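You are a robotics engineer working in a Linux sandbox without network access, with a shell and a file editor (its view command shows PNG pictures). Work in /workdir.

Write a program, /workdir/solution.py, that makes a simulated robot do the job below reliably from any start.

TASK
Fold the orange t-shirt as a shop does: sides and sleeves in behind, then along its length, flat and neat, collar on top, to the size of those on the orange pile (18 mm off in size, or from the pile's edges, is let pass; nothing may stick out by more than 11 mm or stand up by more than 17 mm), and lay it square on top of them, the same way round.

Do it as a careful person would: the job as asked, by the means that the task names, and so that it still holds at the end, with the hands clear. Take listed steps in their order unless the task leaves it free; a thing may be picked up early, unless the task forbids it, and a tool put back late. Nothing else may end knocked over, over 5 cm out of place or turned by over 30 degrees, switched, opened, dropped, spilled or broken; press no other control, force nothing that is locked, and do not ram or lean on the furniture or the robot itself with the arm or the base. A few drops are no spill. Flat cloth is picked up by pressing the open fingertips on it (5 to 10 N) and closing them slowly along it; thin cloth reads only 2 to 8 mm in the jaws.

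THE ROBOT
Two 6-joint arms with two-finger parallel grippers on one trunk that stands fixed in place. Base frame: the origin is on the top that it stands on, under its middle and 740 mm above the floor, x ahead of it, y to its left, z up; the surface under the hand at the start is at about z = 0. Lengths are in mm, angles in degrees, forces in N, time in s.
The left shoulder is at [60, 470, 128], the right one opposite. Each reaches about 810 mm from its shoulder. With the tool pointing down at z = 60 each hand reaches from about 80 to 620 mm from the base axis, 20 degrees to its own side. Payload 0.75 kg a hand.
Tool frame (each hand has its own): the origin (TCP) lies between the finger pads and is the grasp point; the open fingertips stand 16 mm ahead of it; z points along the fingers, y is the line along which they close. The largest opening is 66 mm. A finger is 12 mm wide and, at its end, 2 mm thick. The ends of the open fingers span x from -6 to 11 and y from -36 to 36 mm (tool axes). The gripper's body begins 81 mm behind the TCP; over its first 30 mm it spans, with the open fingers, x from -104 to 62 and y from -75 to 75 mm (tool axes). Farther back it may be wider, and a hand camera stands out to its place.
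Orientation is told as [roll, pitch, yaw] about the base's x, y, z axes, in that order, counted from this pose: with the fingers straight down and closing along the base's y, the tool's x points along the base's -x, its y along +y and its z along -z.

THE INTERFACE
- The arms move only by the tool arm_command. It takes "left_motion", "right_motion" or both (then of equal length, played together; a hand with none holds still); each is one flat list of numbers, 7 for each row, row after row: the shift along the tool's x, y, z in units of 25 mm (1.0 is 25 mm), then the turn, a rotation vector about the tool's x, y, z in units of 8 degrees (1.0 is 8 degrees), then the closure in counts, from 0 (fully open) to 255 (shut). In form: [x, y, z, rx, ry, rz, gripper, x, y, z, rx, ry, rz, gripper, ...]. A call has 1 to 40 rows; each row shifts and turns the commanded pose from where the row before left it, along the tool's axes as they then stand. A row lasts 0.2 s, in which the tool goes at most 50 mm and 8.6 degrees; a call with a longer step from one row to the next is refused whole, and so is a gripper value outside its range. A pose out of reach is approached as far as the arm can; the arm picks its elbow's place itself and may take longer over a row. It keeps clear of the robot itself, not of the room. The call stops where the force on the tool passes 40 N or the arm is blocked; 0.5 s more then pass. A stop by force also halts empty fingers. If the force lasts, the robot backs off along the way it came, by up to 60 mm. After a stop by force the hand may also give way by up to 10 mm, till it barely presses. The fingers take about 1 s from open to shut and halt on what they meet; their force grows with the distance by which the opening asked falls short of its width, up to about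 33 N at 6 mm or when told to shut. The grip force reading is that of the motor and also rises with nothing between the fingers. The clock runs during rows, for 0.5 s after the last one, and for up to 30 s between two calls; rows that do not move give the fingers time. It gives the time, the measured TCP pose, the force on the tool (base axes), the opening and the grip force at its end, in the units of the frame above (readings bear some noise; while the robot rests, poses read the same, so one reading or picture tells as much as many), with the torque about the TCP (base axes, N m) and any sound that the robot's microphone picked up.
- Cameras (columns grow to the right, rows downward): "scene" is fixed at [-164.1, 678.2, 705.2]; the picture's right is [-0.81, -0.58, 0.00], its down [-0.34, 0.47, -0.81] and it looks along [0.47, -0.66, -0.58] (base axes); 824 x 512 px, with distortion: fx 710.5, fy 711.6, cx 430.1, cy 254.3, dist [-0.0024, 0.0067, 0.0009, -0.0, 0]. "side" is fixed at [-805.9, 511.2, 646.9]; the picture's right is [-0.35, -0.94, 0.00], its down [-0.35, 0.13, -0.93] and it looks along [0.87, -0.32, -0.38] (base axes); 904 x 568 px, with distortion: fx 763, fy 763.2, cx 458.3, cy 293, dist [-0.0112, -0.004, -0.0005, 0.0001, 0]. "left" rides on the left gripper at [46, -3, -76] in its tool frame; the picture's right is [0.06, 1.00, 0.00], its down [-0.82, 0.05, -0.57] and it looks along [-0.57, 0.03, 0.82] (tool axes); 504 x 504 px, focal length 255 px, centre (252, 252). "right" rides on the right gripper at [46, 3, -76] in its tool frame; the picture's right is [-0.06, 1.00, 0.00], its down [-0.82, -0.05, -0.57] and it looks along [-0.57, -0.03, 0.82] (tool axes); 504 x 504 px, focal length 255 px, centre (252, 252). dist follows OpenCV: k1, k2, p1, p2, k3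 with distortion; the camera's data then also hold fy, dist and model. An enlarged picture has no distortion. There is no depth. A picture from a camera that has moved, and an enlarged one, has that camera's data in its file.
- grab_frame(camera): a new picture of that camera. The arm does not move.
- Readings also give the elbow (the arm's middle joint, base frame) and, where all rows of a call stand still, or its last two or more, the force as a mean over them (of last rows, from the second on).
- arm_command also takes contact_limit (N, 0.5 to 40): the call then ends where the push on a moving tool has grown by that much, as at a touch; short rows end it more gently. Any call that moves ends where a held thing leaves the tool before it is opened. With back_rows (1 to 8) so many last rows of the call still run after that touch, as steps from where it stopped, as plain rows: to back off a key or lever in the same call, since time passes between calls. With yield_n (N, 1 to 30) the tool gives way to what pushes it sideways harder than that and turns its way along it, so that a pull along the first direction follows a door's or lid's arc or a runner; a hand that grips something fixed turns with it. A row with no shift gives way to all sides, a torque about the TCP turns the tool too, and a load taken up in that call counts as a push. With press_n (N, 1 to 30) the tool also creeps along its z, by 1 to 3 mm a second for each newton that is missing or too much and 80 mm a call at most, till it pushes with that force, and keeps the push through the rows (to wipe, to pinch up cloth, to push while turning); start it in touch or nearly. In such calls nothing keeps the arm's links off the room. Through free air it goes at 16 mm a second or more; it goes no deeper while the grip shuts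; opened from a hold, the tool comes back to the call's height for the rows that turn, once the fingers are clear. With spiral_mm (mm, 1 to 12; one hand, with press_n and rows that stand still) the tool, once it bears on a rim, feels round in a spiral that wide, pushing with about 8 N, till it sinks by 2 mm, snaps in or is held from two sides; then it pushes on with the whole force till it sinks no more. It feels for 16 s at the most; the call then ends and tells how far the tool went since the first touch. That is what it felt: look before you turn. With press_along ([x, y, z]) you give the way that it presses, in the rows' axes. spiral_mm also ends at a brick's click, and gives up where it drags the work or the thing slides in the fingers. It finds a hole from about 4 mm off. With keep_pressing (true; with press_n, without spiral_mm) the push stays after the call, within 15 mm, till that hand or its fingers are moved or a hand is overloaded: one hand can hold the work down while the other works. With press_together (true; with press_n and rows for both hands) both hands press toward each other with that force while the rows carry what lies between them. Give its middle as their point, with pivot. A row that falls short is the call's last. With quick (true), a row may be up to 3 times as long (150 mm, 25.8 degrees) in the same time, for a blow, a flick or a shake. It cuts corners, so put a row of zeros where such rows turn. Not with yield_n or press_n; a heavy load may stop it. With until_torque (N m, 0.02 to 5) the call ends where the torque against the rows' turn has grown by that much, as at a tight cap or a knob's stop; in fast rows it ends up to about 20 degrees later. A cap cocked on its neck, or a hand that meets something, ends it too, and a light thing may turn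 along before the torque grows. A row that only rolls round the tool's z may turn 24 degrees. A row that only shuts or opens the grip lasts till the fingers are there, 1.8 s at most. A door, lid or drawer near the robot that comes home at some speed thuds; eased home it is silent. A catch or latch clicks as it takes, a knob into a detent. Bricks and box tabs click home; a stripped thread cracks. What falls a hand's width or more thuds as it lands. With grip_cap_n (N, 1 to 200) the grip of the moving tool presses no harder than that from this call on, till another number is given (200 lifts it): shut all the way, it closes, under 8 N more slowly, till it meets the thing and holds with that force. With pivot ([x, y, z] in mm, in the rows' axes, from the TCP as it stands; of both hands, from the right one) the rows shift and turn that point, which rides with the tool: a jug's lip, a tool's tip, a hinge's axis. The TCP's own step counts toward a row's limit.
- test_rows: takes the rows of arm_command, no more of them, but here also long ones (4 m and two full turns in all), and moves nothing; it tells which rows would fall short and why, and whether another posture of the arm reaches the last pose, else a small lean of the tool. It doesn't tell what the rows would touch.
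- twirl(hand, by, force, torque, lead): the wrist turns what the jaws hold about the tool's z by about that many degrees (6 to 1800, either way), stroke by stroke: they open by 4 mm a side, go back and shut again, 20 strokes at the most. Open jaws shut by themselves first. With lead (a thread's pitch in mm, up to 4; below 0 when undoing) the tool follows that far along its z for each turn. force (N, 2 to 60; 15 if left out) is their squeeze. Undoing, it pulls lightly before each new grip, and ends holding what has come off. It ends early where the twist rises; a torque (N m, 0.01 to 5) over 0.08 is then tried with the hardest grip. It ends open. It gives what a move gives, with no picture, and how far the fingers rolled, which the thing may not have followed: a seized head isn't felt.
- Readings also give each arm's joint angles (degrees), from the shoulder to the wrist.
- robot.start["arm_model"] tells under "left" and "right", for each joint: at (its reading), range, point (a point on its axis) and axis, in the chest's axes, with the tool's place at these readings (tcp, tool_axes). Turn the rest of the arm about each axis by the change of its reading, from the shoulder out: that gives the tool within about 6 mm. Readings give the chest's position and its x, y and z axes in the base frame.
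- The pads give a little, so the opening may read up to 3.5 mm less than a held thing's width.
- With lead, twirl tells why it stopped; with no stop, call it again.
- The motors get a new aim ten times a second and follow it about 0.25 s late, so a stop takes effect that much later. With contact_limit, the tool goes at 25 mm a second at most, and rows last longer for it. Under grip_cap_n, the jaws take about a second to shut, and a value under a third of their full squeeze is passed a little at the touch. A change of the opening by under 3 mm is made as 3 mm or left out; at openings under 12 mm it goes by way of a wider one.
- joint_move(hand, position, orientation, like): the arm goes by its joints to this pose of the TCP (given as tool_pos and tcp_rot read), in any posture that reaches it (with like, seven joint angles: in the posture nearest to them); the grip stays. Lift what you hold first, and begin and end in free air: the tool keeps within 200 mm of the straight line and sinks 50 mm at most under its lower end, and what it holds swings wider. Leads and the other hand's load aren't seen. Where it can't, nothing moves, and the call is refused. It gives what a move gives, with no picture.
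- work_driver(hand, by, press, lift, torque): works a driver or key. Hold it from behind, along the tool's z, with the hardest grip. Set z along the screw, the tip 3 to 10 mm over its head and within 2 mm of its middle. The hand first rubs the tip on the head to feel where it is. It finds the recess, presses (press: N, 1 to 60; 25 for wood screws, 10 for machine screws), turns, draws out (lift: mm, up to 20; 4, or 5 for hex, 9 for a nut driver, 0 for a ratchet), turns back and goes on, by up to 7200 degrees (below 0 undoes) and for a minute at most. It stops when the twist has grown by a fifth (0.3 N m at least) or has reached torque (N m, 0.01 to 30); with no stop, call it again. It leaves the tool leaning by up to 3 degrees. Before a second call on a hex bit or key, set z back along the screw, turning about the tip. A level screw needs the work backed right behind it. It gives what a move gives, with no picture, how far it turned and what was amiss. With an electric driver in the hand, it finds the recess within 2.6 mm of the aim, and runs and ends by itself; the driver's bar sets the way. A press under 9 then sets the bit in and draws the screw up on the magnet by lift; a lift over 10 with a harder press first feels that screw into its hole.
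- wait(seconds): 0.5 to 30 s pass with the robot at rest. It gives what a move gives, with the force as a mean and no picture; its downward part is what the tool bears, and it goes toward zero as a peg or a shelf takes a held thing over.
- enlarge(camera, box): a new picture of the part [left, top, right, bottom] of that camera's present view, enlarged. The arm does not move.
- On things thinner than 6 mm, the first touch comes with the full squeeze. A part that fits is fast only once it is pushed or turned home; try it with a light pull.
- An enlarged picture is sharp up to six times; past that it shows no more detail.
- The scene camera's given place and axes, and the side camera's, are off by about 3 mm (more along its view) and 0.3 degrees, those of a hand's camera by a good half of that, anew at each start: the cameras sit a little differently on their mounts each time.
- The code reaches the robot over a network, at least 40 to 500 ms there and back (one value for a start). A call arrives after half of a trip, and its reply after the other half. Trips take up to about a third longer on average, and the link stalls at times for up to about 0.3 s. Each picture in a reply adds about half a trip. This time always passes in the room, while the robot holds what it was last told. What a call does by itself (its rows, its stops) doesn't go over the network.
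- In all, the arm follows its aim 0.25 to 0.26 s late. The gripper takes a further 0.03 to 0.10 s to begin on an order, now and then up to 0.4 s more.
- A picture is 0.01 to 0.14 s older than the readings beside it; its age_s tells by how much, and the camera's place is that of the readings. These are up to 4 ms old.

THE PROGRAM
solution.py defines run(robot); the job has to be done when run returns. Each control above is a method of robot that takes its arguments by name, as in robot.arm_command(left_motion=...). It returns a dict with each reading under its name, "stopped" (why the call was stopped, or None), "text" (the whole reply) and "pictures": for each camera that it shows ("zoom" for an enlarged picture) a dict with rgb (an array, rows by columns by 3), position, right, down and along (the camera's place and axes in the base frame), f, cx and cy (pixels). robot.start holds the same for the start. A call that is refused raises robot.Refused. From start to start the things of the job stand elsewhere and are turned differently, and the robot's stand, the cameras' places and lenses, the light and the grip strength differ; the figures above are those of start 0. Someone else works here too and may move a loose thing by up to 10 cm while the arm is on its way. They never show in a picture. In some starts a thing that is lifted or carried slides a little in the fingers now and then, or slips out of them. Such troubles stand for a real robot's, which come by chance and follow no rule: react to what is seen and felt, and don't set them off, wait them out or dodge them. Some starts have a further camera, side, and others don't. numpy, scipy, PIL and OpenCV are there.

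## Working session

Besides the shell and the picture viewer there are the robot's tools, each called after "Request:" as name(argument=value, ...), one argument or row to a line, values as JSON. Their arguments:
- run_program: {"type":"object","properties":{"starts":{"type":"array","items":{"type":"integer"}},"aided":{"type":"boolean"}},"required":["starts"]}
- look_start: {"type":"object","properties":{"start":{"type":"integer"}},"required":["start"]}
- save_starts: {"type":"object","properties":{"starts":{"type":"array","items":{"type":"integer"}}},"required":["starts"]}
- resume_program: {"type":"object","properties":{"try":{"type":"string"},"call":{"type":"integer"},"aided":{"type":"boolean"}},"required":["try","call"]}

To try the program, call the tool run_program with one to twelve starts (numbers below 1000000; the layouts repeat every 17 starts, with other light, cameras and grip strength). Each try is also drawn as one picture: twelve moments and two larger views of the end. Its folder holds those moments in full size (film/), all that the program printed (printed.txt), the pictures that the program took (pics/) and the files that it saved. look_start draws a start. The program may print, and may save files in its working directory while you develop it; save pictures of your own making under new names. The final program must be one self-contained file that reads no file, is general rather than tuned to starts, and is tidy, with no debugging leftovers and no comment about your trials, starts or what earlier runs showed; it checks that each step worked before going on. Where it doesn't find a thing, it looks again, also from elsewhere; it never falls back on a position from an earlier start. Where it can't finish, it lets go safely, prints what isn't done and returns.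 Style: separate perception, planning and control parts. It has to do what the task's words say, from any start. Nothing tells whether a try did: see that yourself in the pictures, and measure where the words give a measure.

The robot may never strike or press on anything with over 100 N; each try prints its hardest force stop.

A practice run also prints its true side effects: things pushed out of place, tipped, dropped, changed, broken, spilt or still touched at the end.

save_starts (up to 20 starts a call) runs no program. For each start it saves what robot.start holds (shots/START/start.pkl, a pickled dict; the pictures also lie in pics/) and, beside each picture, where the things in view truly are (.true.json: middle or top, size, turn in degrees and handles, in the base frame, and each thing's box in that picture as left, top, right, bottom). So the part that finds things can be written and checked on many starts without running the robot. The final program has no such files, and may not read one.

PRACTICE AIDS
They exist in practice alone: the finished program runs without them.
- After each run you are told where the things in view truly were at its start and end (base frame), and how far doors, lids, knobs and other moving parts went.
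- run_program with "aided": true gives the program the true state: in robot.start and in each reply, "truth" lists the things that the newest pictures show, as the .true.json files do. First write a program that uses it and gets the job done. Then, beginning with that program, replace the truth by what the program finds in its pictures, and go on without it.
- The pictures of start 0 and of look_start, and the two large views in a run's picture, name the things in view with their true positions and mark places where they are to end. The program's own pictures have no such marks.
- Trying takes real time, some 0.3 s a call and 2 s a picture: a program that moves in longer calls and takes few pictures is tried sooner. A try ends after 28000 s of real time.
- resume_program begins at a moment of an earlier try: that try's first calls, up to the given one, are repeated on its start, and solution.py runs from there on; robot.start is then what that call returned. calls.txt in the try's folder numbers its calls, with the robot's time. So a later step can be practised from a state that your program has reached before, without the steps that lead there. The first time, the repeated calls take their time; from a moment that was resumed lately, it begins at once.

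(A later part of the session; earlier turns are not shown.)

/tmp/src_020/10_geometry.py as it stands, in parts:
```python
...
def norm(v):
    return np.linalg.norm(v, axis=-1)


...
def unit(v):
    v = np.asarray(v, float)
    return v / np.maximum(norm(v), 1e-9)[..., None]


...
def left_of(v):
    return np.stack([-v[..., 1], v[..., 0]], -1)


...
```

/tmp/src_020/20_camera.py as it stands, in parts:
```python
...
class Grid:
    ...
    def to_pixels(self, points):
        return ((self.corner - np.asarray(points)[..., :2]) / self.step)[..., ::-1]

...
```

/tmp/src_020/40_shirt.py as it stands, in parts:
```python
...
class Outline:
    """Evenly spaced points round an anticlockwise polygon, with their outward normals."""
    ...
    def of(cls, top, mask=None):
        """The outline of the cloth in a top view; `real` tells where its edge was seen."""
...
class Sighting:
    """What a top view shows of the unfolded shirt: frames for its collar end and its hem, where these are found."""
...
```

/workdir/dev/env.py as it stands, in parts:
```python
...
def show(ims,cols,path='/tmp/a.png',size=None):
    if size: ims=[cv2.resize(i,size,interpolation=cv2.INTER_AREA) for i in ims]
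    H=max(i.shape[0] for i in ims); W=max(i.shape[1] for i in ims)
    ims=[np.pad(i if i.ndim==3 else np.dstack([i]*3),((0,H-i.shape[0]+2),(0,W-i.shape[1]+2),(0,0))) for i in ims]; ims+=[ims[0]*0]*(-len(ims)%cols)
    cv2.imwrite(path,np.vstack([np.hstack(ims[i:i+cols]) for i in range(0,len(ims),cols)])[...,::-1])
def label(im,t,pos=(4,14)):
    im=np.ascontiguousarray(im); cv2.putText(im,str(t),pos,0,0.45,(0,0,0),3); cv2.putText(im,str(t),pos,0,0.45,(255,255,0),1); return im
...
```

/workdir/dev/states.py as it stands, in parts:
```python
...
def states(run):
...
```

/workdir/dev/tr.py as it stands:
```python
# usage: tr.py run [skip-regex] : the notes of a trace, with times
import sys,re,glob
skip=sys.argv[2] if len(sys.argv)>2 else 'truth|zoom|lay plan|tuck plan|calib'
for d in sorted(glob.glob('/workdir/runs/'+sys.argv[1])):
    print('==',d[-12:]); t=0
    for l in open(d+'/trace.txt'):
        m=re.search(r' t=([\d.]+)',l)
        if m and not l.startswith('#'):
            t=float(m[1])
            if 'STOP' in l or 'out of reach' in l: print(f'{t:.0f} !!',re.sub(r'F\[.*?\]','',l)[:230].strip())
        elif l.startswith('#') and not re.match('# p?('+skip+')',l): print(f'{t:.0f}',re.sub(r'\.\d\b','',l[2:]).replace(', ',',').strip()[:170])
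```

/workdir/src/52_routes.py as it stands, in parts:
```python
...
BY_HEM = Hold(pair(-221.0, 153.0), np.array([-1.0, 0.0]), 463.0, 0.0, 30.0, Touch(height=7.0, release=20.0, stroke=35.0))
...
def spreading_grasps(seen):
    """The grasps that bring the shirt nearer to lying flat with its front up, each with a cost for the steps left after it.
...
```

View /tmp/a.png

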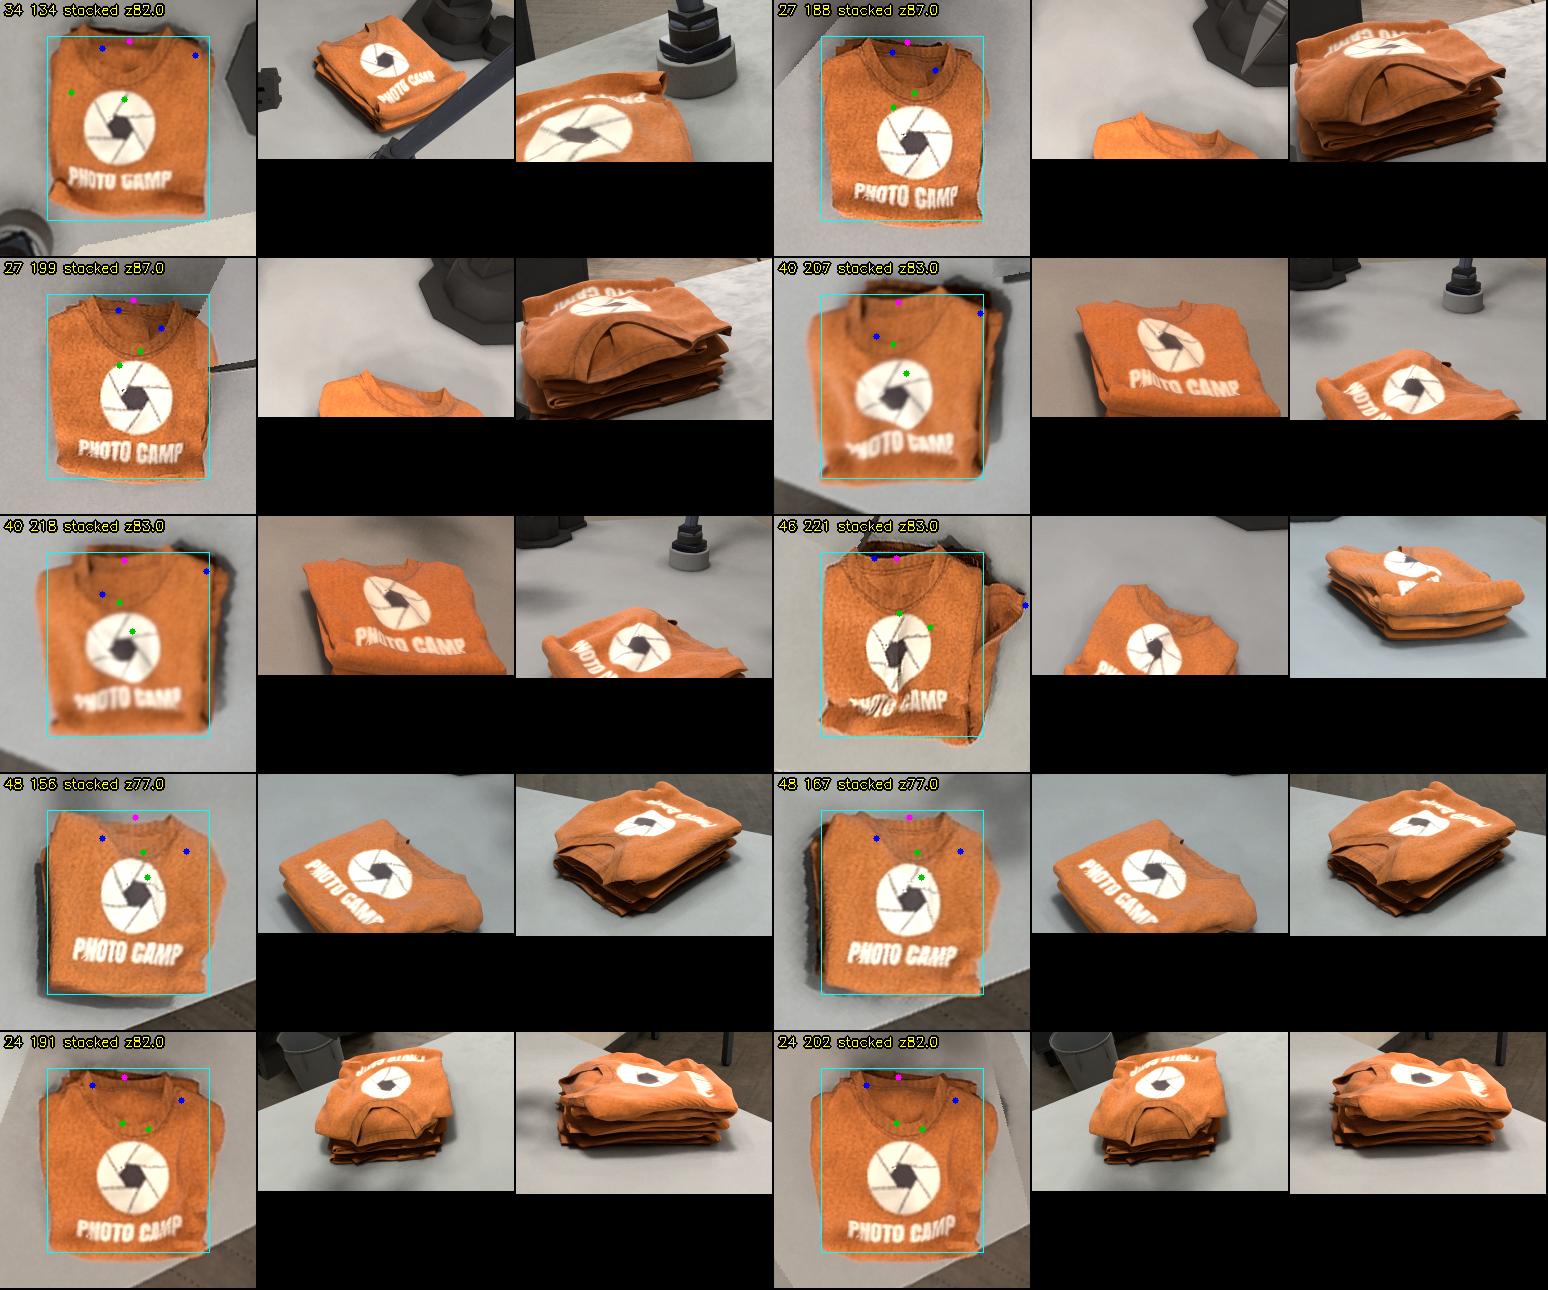

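```bash
cd /workdir && for s in 35 37 39 47 50; do python3 dev/tr.py 021_start$s 'zoom|plan|calib|truth|pinched|placed|tail|inspect|lay plan|tuck plan' | cut -c1-175; done; python3 dev/tr.py 021_start46 'zoom|plan|calib|truth|pinched|placed|tail|inspect|lay plan|tuck plan' | sed -n 12,20p | cut -c1-170
```

```text
== /021_start35
0 None
20 pile [518,239] 146 [-11,7] 32
20 seen   None
20 options []
50 span 452
74 span 482
74 shake 482 [130,0] 165
93 seen   None
93 options []
126 span 479
148 span 403
172 shake 474 [130,0] 165
187 seen  hem 295
187 options [(999,True,'l'),(999,True,'r'),(999,True,'l'),(999,True,'r')]
226 span 433
249 span 441
249 shake 441 [130,0] 165
265 seen  hem 264
265 options [(999,True,'l'),(999,True,'r'),(999,True,'l'),(999,True,'r')]
297 span 438
323 span 505
323 shake 505 [130,0] 165
338 seen   None
338 options []
375 span 468
401 span 474
401 shake 474 [130,0] 165
422 seen  hem 233
422 options [(999,True,'l'),(999,True,'r'),(999,True,'l'),(999,True,'r')]
458 span 477
481 span 489
481 shake 489 [130,0] 165
506 failed the shirt could not be spread and folded
== /021_start37
0 None
22 pile [499,360] 151 [-10,7] 32
22 seen   None
22 options []
62 span 436
85 span 478
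85 shake 478 [130,48] 180
106 seen  hem 301
106 options [(999,True,'l'),(83,True,'r'),(112,True,'l'),(999,True,'r')]
106 lay hem right [[387,83,0],[185,274,0]] [306,80] 157
163 seen  hem 330
163 options [(124,True,'l'),(161,True,'r'),(189,True,'l'),(146,True,'r')]
163 lay hem left [[224,249,0],[118,-31,0]] [290,32] 0
192 seen collar hem 329
192 options [(164,True,'l'),(999,True,'r'),(999,True,'l'),(186,True,'r'),(85,False,'l'),(999,False,'r'),(999,False,'l'),(36,False,'r')]
192 lay sleeve right [[380,-129,0],[406,222,0]] [226,48] 180
223 seen  hem 335 up
223 options [(154,True,'l'),(91,True,'r')]
223 lay hem right [[430,-147,0],[442,159,0]] [306,80] 157
257 flat [-8,-1] 0 0
257 seen collar hem 334 up flat
257 first options [(15,1,'l',False),(200,1,'l',True),(36,1,'r',False),(222,1,'r',True)]
257 first False left 1 [[93,88,0],[482,-99,0]] [210,16] 105
289 half 99 1 -226 221
289 regular 475 201 5 [2,2]
289 second left [[239,238,0],[364,-163,0]] [211,13] 106
314 strip [190,185] [-15,-11]
314 regular 478 187 14 [-1,-8]
314 seen
344 span 434
372 span 488
372 shake 488 [130,48] 180
390 seen  hem 232
390 options [(100,True,'l'),(83,True,'r'),(111,True,'l'),(121,True,'r')]
390 lay hem right [[132,-178,0],[308,-79,0]] [306,80] 157
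422 seen  hem 273
422 options [(171,True,'l'),(119,True,'r'),(147,True,'l'),(192,True,'r')]
422 lay hem right [[485,-116,0],[564,107,0]] [306,80] 157
454 seen  hem 283
454 options [(999,True,'l'),(154,True,'r'),(182,True,'l'),(999,True,'r')]
470 !! 203 arm_command rows=32 t=469.9 real=24 {} l:[190.4, 189.6, 128.2]  g0.0 STOP stopped in row 4 (left hand): the held thing left the tool; the commanded pose is now the 
476 trouble the left hand holds no cloth
487 failed the shirt could not be spread and folded
== /021_start39
0 None
29 pile [273,272] -170 [-9,9] 35
29 seen   None
29 options []
64 span 382
93 span 505
93 shake 505 [482,-112] -7
112 seen collar  None
112 options [(107,False,'l'),(81,False,'r'),(36,False,'l'),(62,False,'r')]
112 lay sleeve left [[495,129,0],[177,-190,0]] [434,-48] 0
145 seen  hem 350
145 options [(78,True,'l'),(144,True,'r'),(160,True,'l'),(112,True,'r')]
145 lay hem left [[224,110,0],[214,-209,0]] [338,-112] 22
195 seen collar hem 343
195 options [(999,True,'l'),(999,True,'r'),(999,True,'l'),(999,True,'r'),(116,False,'l'),(999,False,'r'),(999,False,'l'),(71,False,'r')]
195 lay sleeve right [[483,-249,0],[363,107,0]] [242,-96] -172
236 seen  hem 343 up
236 options [(999,True,'l'),(62,True,'r')]
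236 lay hem right [[454,-249,0],[430,63,0]] [290,-16] -157
279 pileat [298,319] 170 32 4
279 flat [-18,-18] 0 1504
279 seen  hem 349 up
279 options [(999,True,'l'),(90,True,'r')]
279 lay hem right [[566,-62,0],[436,187,0]] [306,-64] 157
325 seen  hem 345
325 options [(999,True,'l'),(189,True,'r'),(213,True,'l'),(999,True,'r')]
331 !! 122 arm_command rows=12 t=331.0 real=5 {'quick': True} l:[145.2, 351.9, 79.6]  g33.0 r:[333.2, -445.1, 261.4]  g65.7 ["left hand out of reach, approached as far as the 
334 !! 124 arm_command rows=3 t=333.6 real=1 {} l:[145.3, 357.4, 36.2]  g33.0 ["left hand out of reach, approached as far as the arm can: row 1 (row 1: the arm would meet the 
335 !! 125 arm_command rows=2 t=334.7 real=1 {} l:[145.3, 357.6, 35.9]  g33.0 ["left hand out of reach, approached as far as the arm can: row 1 (row 1: the arm would meet the 
336 !! 126 arm_command rows=1 t=335.8 real=2 {} l:[145.3, 357.6, 35.9]  g33.0 ["left hand out of reach, approached as far as the arm can: row 1 (row 1: the arm would meet the 
342 trouble the left hand holds no cloth
356 seen  hem 340 up
356 options [(999,True,'l'),(129,True,'r')]
356 lay hem right [[446,-274,0],[576,7,0]] [306,-64] 157
369 !! 144 arm_command rows=5 t=369.0 real=31 {} l:[578.7, 14.6, 23.7]  g8.6 r:[451.1, -272.9, 20.3]  g8.6 STOP stopped in row 3 (right hand): the held thing left the tool; th
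394 seen  hem 344
394 options [(999,True,'l'),(223,True,'r'),(248,True,'l'),(999,True,'r')]
407 !! 159 arm_command rows=5 t=407.4 real=26 {} r:[456.8, -294.0, 19.4]  g12.6 STOP stopped in row 3 (right hand): the held thing left the tool; the commanded pose is now the
437 span 397
462 span 411
492 shake 480 [482,-112] -7
510 failed the shirt could not be spread and folded
== /021_start47
0 None
27 pile [175,-215] -6 [-11,8] 35
27 seen   None
27 options []
66 span 431
94 span 527
94 shake 527 [530,112] 0
113 seen collar  None
113 options [(999,False,'l'),(82,False,'r'),(36,False,'l'),(999,False,'r')]
113 lay sleeve left [[518,368,0],[221,19,0]] [450,112] 7
149 seen  hem 347 up
149 options [(24,True,'l'),(67,True,'r')]
149 lay hem left [[218,249,0],[254,-65,0]] [354,112] -22
190 flat [-8,5] 0 0
190 seen collar hem 343 up flat
190 first options [(31,-1,'l',False),(151,-1,'l',True),(23,-1,'r',False),(121,-1,'r',True)]
190 first False right -1 [[495,-43,0],[96,119,0]] [418,32] -82
232 half 108 1 -220 223
232 regular 473 201 10 [1,7]
232 second right [[519,-164,0],[486,251,0]] [410,37] -84
264 strip [209,180] [3,-17]
264 regular 471 193 18 None
264 seen
297 span 476
321 span 476
321 shake 476 [530,112] 0
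340 seen  hem 275
340 options [(90,True,'l'),(999,True,'r'),(999,True,'l'),(105,True,'r')]
340 lay hem left [[521,357,0],[305,233,0]] [354,112] -22
391 seen  hem 310
391 options [(999,True,'l'),(999,True,'r'),(999,True,'l'),(999,True,'r')]
427 span 451
459 span 447
459 shake 447 [530,112] 0
483 failed the shirt could not be spread and folded
== /021_start50
0 None
26 pile [495,367] 141 [-9,7] 38
26 seen   None
26 options []
67 span 433
90 span 437
114 shake 492 [498,-32] -22
136 seen collar  None
136 options [(999,False,'l'),(82,False,'r'),(39,False,'l'),(999,False,'r')]
136 lay sleeve left [[578,190,0],[196,-14,0]] [450,16] -37
174 seen  hem 339
174 options [(81,True,'l'),(999,True,'r'),(999,True,'l'),(102,True,'r')]
174 lay hem left [[396,265,0],[193,30,0]] [322,16] 15
220 seen collar hem 338
220 options [(999,True,'l'),(999,True,'r'),(999,True,'l'),(999,True,'r'),(118,False,'l'),(999,False,'r'),(999,False,'l'),(71,False,'r')]
220 lay sleeve right [[482,-97,0],[380,251,0]] [226,0] 180
232 !! 93 arm_command rows=5 t=232.2 real=32 {} l:[376.3, 247.3, 20.1]  g11.5 r:[480.5, -106.9, 21.5]  g11.5 STOP stopped in row 3 (right hand): the held thing left the tool; 
252 seen  hem 304 up
252 options [(999,True,'l'),(999,True,'r')]
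264 !! 108 arm_command rows=5 t=264.5 real=19 {} l:[136.2, 206.6, 19.0]  g12.6 STOP stopped in row 3 (left hand): the held thing left the tool; the commanded pose is now the m
285 span 468
308 span 492
308 shake 492 [498,-32] -22
329 seen collar  None
329 options []
364 span 466
389 span 431
417 shake 473 [498,-32] -22
438 seen collar  None
438 options []
477 span 451
502 span 437
524 !! 206 arm_command rows=5 t=524.5 real=30 {} l:[245.4, -4.9, 18.0]  g12.6 STOP stopped in row 3 (left hand): the held thing left the tool; the commanded pose is now the me
526 shake 465 [498,-32] -22
547 failed the shirt could not be spread and folded
147 seen  hem 331 up
147 options [(21,True,'l'),(77,True,'r')]
147 lay hem left [[170,245,0],[185,-55,0]] [306,0] 7
192 flat [-4,-10] 0 0
192 seen collar hem 336 up flat
192 first options [(20,1,'l',False),(999,1,'l',True),(28,1,'r',False),(999,1,'r',True),(73,-1,'r',False),(999,-1,'r',True)]
192 first False left 1 [[483,85,0],[52,60,0]] [226,-48] 120
236 half 106 4 -228 221
236 regular 464 201 4 [-1,1]
```

```bash
cd /workdir && Z=1 python3 dev/packets.py 256 first,strip 021_start37 021_start47 021_start46 021_start24 021_start40; for s in 37 47; do python3 dev/tr.py 021_start$s | grep -A22 "first options" | grep -E "first |pinched|placed|second" | head -7| cut -c1-170; done
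```

```text
257 first options [(15,1,'l',False),(200,1,'l',True),(36,1,'r',False),(222,1,'r',True)]
257 first False left 1 [[93,88,0],[482,-99,0]] [210,16] 105
271 pinched left [1,0,-2] 3 [-28,9] 11 right [-1,0,-0] 2 [0,0] 11
278 placed left [74,192,12] [-0,0,1] [-27,0] 0 right [183,-233,12] [-0,0,1] [0,7] -7
289 inspect first 4
289 second left [[239,238,0],[364,-163,0]] [211,13] 106
300 pinched left [0,2,-1] 2 [0,0] 15 right [-2,0,-0] 2 [1,-3] 8
190 first options [(31,-1,'l',False),(151,-1,'l',True),(23,-1,'r',False),(121,-1,'r',True)]
190 first False right -1 [[495,-43,0],[96,119,0]] [418,32] -82
211 pinched right [-3,-0,-5] 3 [18,-5] 10 left [0,0,-3] 2 [-28,7] 9
220 placed right [358,-185,11] [1,2,3] [7,7] -8 left [297,252,10] [0,-0,3] [7,0] -5
232 inspect first 4
232 second right [[519,-164,0],[486,251,0]] [410,37] -84
244 pinched right [-2,-2,-2] 3 [0,0] 12 left [-0,0,1] 2 [0,0] 9
```

View /tmp/a.png

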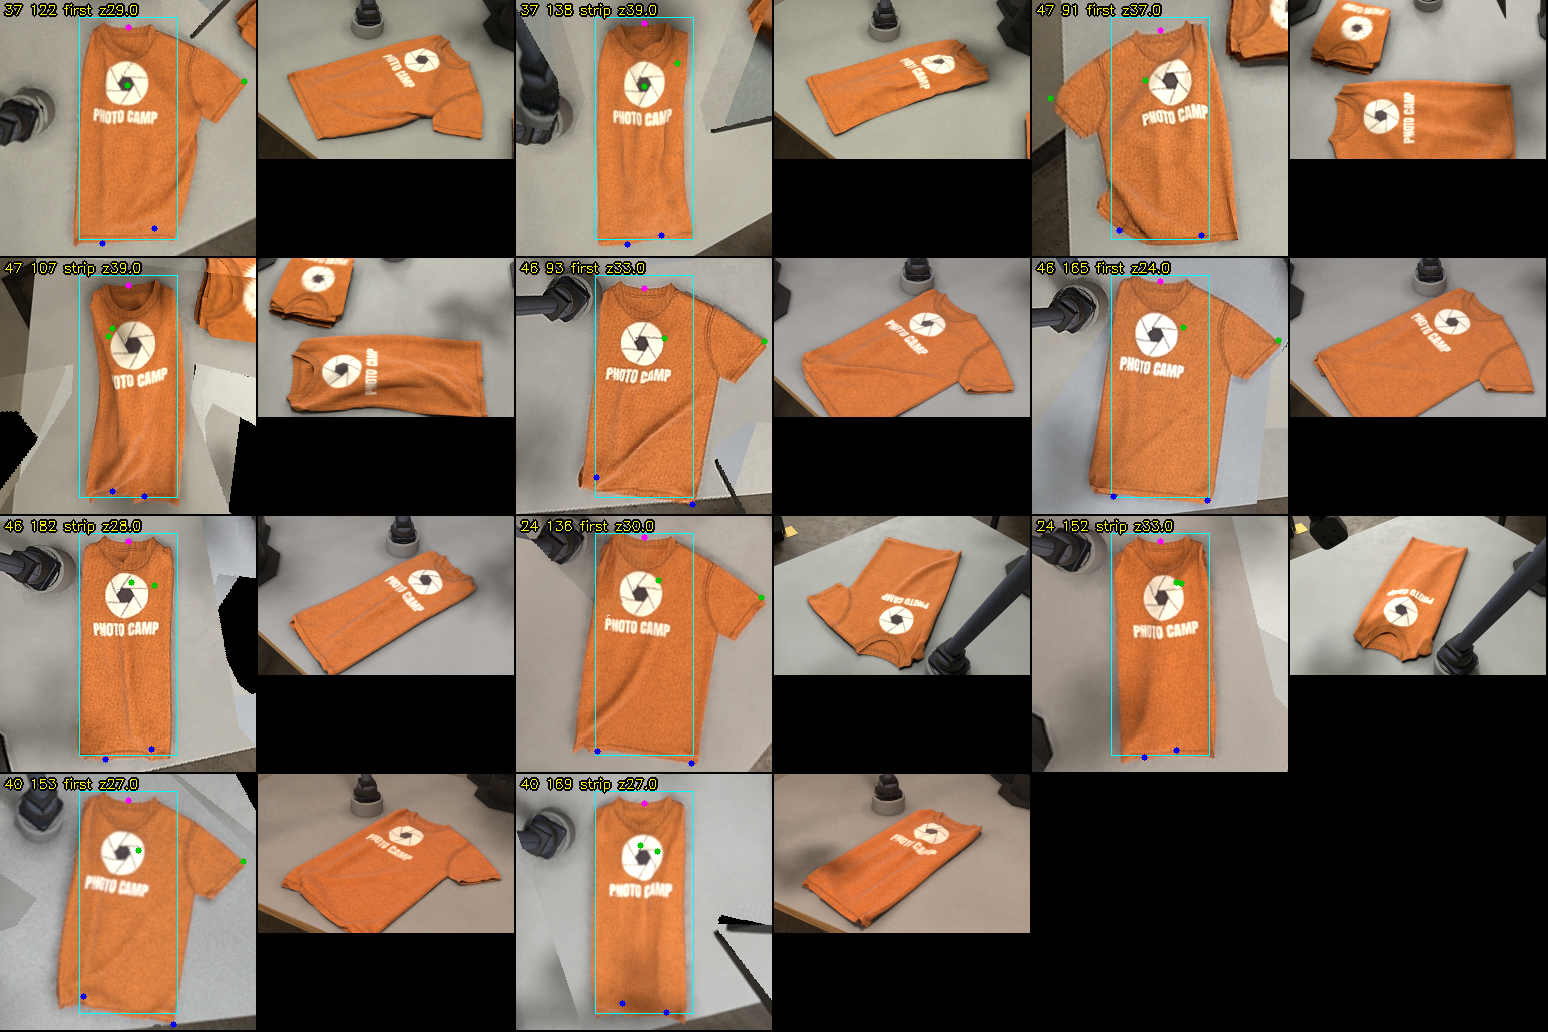

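```bash
cd /workdir && cat dev/states.py dev/recog.py
```

```text
# cache of all real inspections: top views with truth
exec(open('/workdir/dev/tops.py').read().split("if __name__")[0])
def states(run):
    f=f'/tmp/states_{run}.pkl'
    if not os.path.exists(f):
        out=[]
        for i in inspections(run):
            t=[t for t in i['truth'] or [] if t['name']=='orange t-shirt']; top=TopView(i['views'],pile=i['pile']); top.detail=None
            out.append(dict(run=run,call=i['call'],tag=i['tag'],top=top,pile=i['pile'],truth=t[0] if t else None))
        pickle.dump(out,open(f,'wb'))
    return pickle.load(open(f,'rb'))
def allstates(pat): return [s for r in sorted(glob.glob('/workdir/runs/'+pat)) for s in states(r.split('/')[-1])]
def picture(s,px=255,span=680,marks=()):
    top=s['top']; P=top.grid.points()[top.mask]; c=(P.min(0)+P.max(0))/2; g=Grid(c-span/2,c+span/2,span/(px-1))
    im=cv2.remap(cv2.GaussianBlur(top.rgb,(0,0),0.5),top.grid.to_pixels(g.points()).astype('f4'),None,1)[:px,:px]; im=np.clip(im*(215/np.percentile(top.rgb[top.mask][:,0],70)),0,255).astype('u1')
    pt=lambda p:tuple(g.to_pixels(np.array(p,float)).round().astype(int).tolist())
    if s.get('truth'):
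        for p,col in zip(s['truth']['own_corners']+[s['truth']['neck']],[(0,0,255)]*2+[(0,200,0)]*2+[(255,0,255)]): cv2.circle(im,pt(p),3,col,-1)
    for m,col in marks:
        if np.ndim(m)==1: cv2.circle(im,pt(m),6,col,1)
        else: cv2.polylines(im,[np.array([pt(p) for p in m],np.int32)],True,col,1)
    return label(im,f"{s['run'].replace('_start',':')} {s['call']} {s['tag']}")
exec(open('/workdir/dev/states.py').read()); exec(open('/workdir/dev/e6.py').read()); V=BASE
import multiprocessing as mp
tags=sys.argv[1].split(',')
S=[s for p in sys.argv[2:] for r in sorted(glob.glob('/workdir/runs/'+p)) if os.path.exists(r+'/log.pkl') for s in states(r.split('/')[-1]) if s['tag'] in tags]
px=150 if len(S)>48 else 192
def go(k):
    s=S[k]; n=Sighting(s['top']); marks=[]
    for c,g in spreading_grasps(n):
        for p in g.points: marks.append((p[:2],(0,255,255) if g.hold is BY_HEM else (255,255,255)))
    return label(picture(s,px,720,marks),'c '*bool(n.collar)+(f'h{n.hem.width:.0f} ' if n.hem else '')+'UP '*n.face_up+'FLAT'*bool(n.flat),(4,px-5))
with mp.get_context('fork').Pool(2) as p: show(p.map(go,range(len(S))),1560//(px+2))
```

```bash
cd /workdir && cat > dev/deep.py <<'E'
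exec(open('/workdir/dev/states.py').read())
import multiprocessing as mp
S=[s for p in sys.argv[1:] for r in sorted(glob.glob('/workdir/runs/'+p)) if os.path.exists(r+'/log.pkl') for s in states(r.split('/')[-1]) if s['tag']=='shake']
def go(k):
    s=S[k]; top=s['top']; o=Outline.of(top); P=o.points; D=norm(P[:,None]-P); i,j=np.unravel_index(D.argmax(),D.shape)
    t=np.array(s['truth']['own_corners']+[s['truth']['neck']])[:,:2]
    if norm(t[:2]-P[i]).min()>norm(t[:2]-P[j]).min(): i,j=j,i
    ah=unit(P[j]-P[i]); dn=left_of(ah); dn=dn*np.sign(((P-P[i])@dn).mean()); px=218
    u,v=np.meshgrid(np.linspace(-60,620,px),np.linspace(-70,400,150)); Q=P[i]+u[...,None]*ah+v[...,None]*dn
    im=cv2.remap(cv2.GaussianBlur(top.rgb,(0,0),0.6),top.grid.to_pixels(Q).astype('f4'),None,1); im=np.clip(im*(215/np.percentile(top.rgb[top.mask][:,0],70)),0,255).astype('u1')
    pt=lambda p:(int(((p-P[i])@ah+60)*px/680),int(((p-P[i])@dn+70)*px/680))
    for p,col in zip(t,[(0,0,255)]*2+[(0,200,0)]*2+[(255,0,255)]): cv2.circle(im,pt(p),3,col,-1)
    n=Sighting(top)
    for c,g in spreading_grasps(n):
        for p in g.points: cv2.circle(im,pt(p[:2]),6,(0,255,255) if g.hold is BY_HEM else (255,255,255),1)
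    return label(im,f"{s['run'][1:].replace('_start',':')} {s['call']} {D.max():.0f} "+'c '*bool(n.collar)+(f'h{n.hem.width:.0f} ' if n.hem else '')+'UP'*n.face_up,(2,145))
with mp.get_context('fork').Pool(2) as p: show(p.map(go,range(len(S))),7)
print(len(S))
E
OMP_NUM_THREADS=1 python3 dev/deep.py '021*' '019*'
```

```text
50
```

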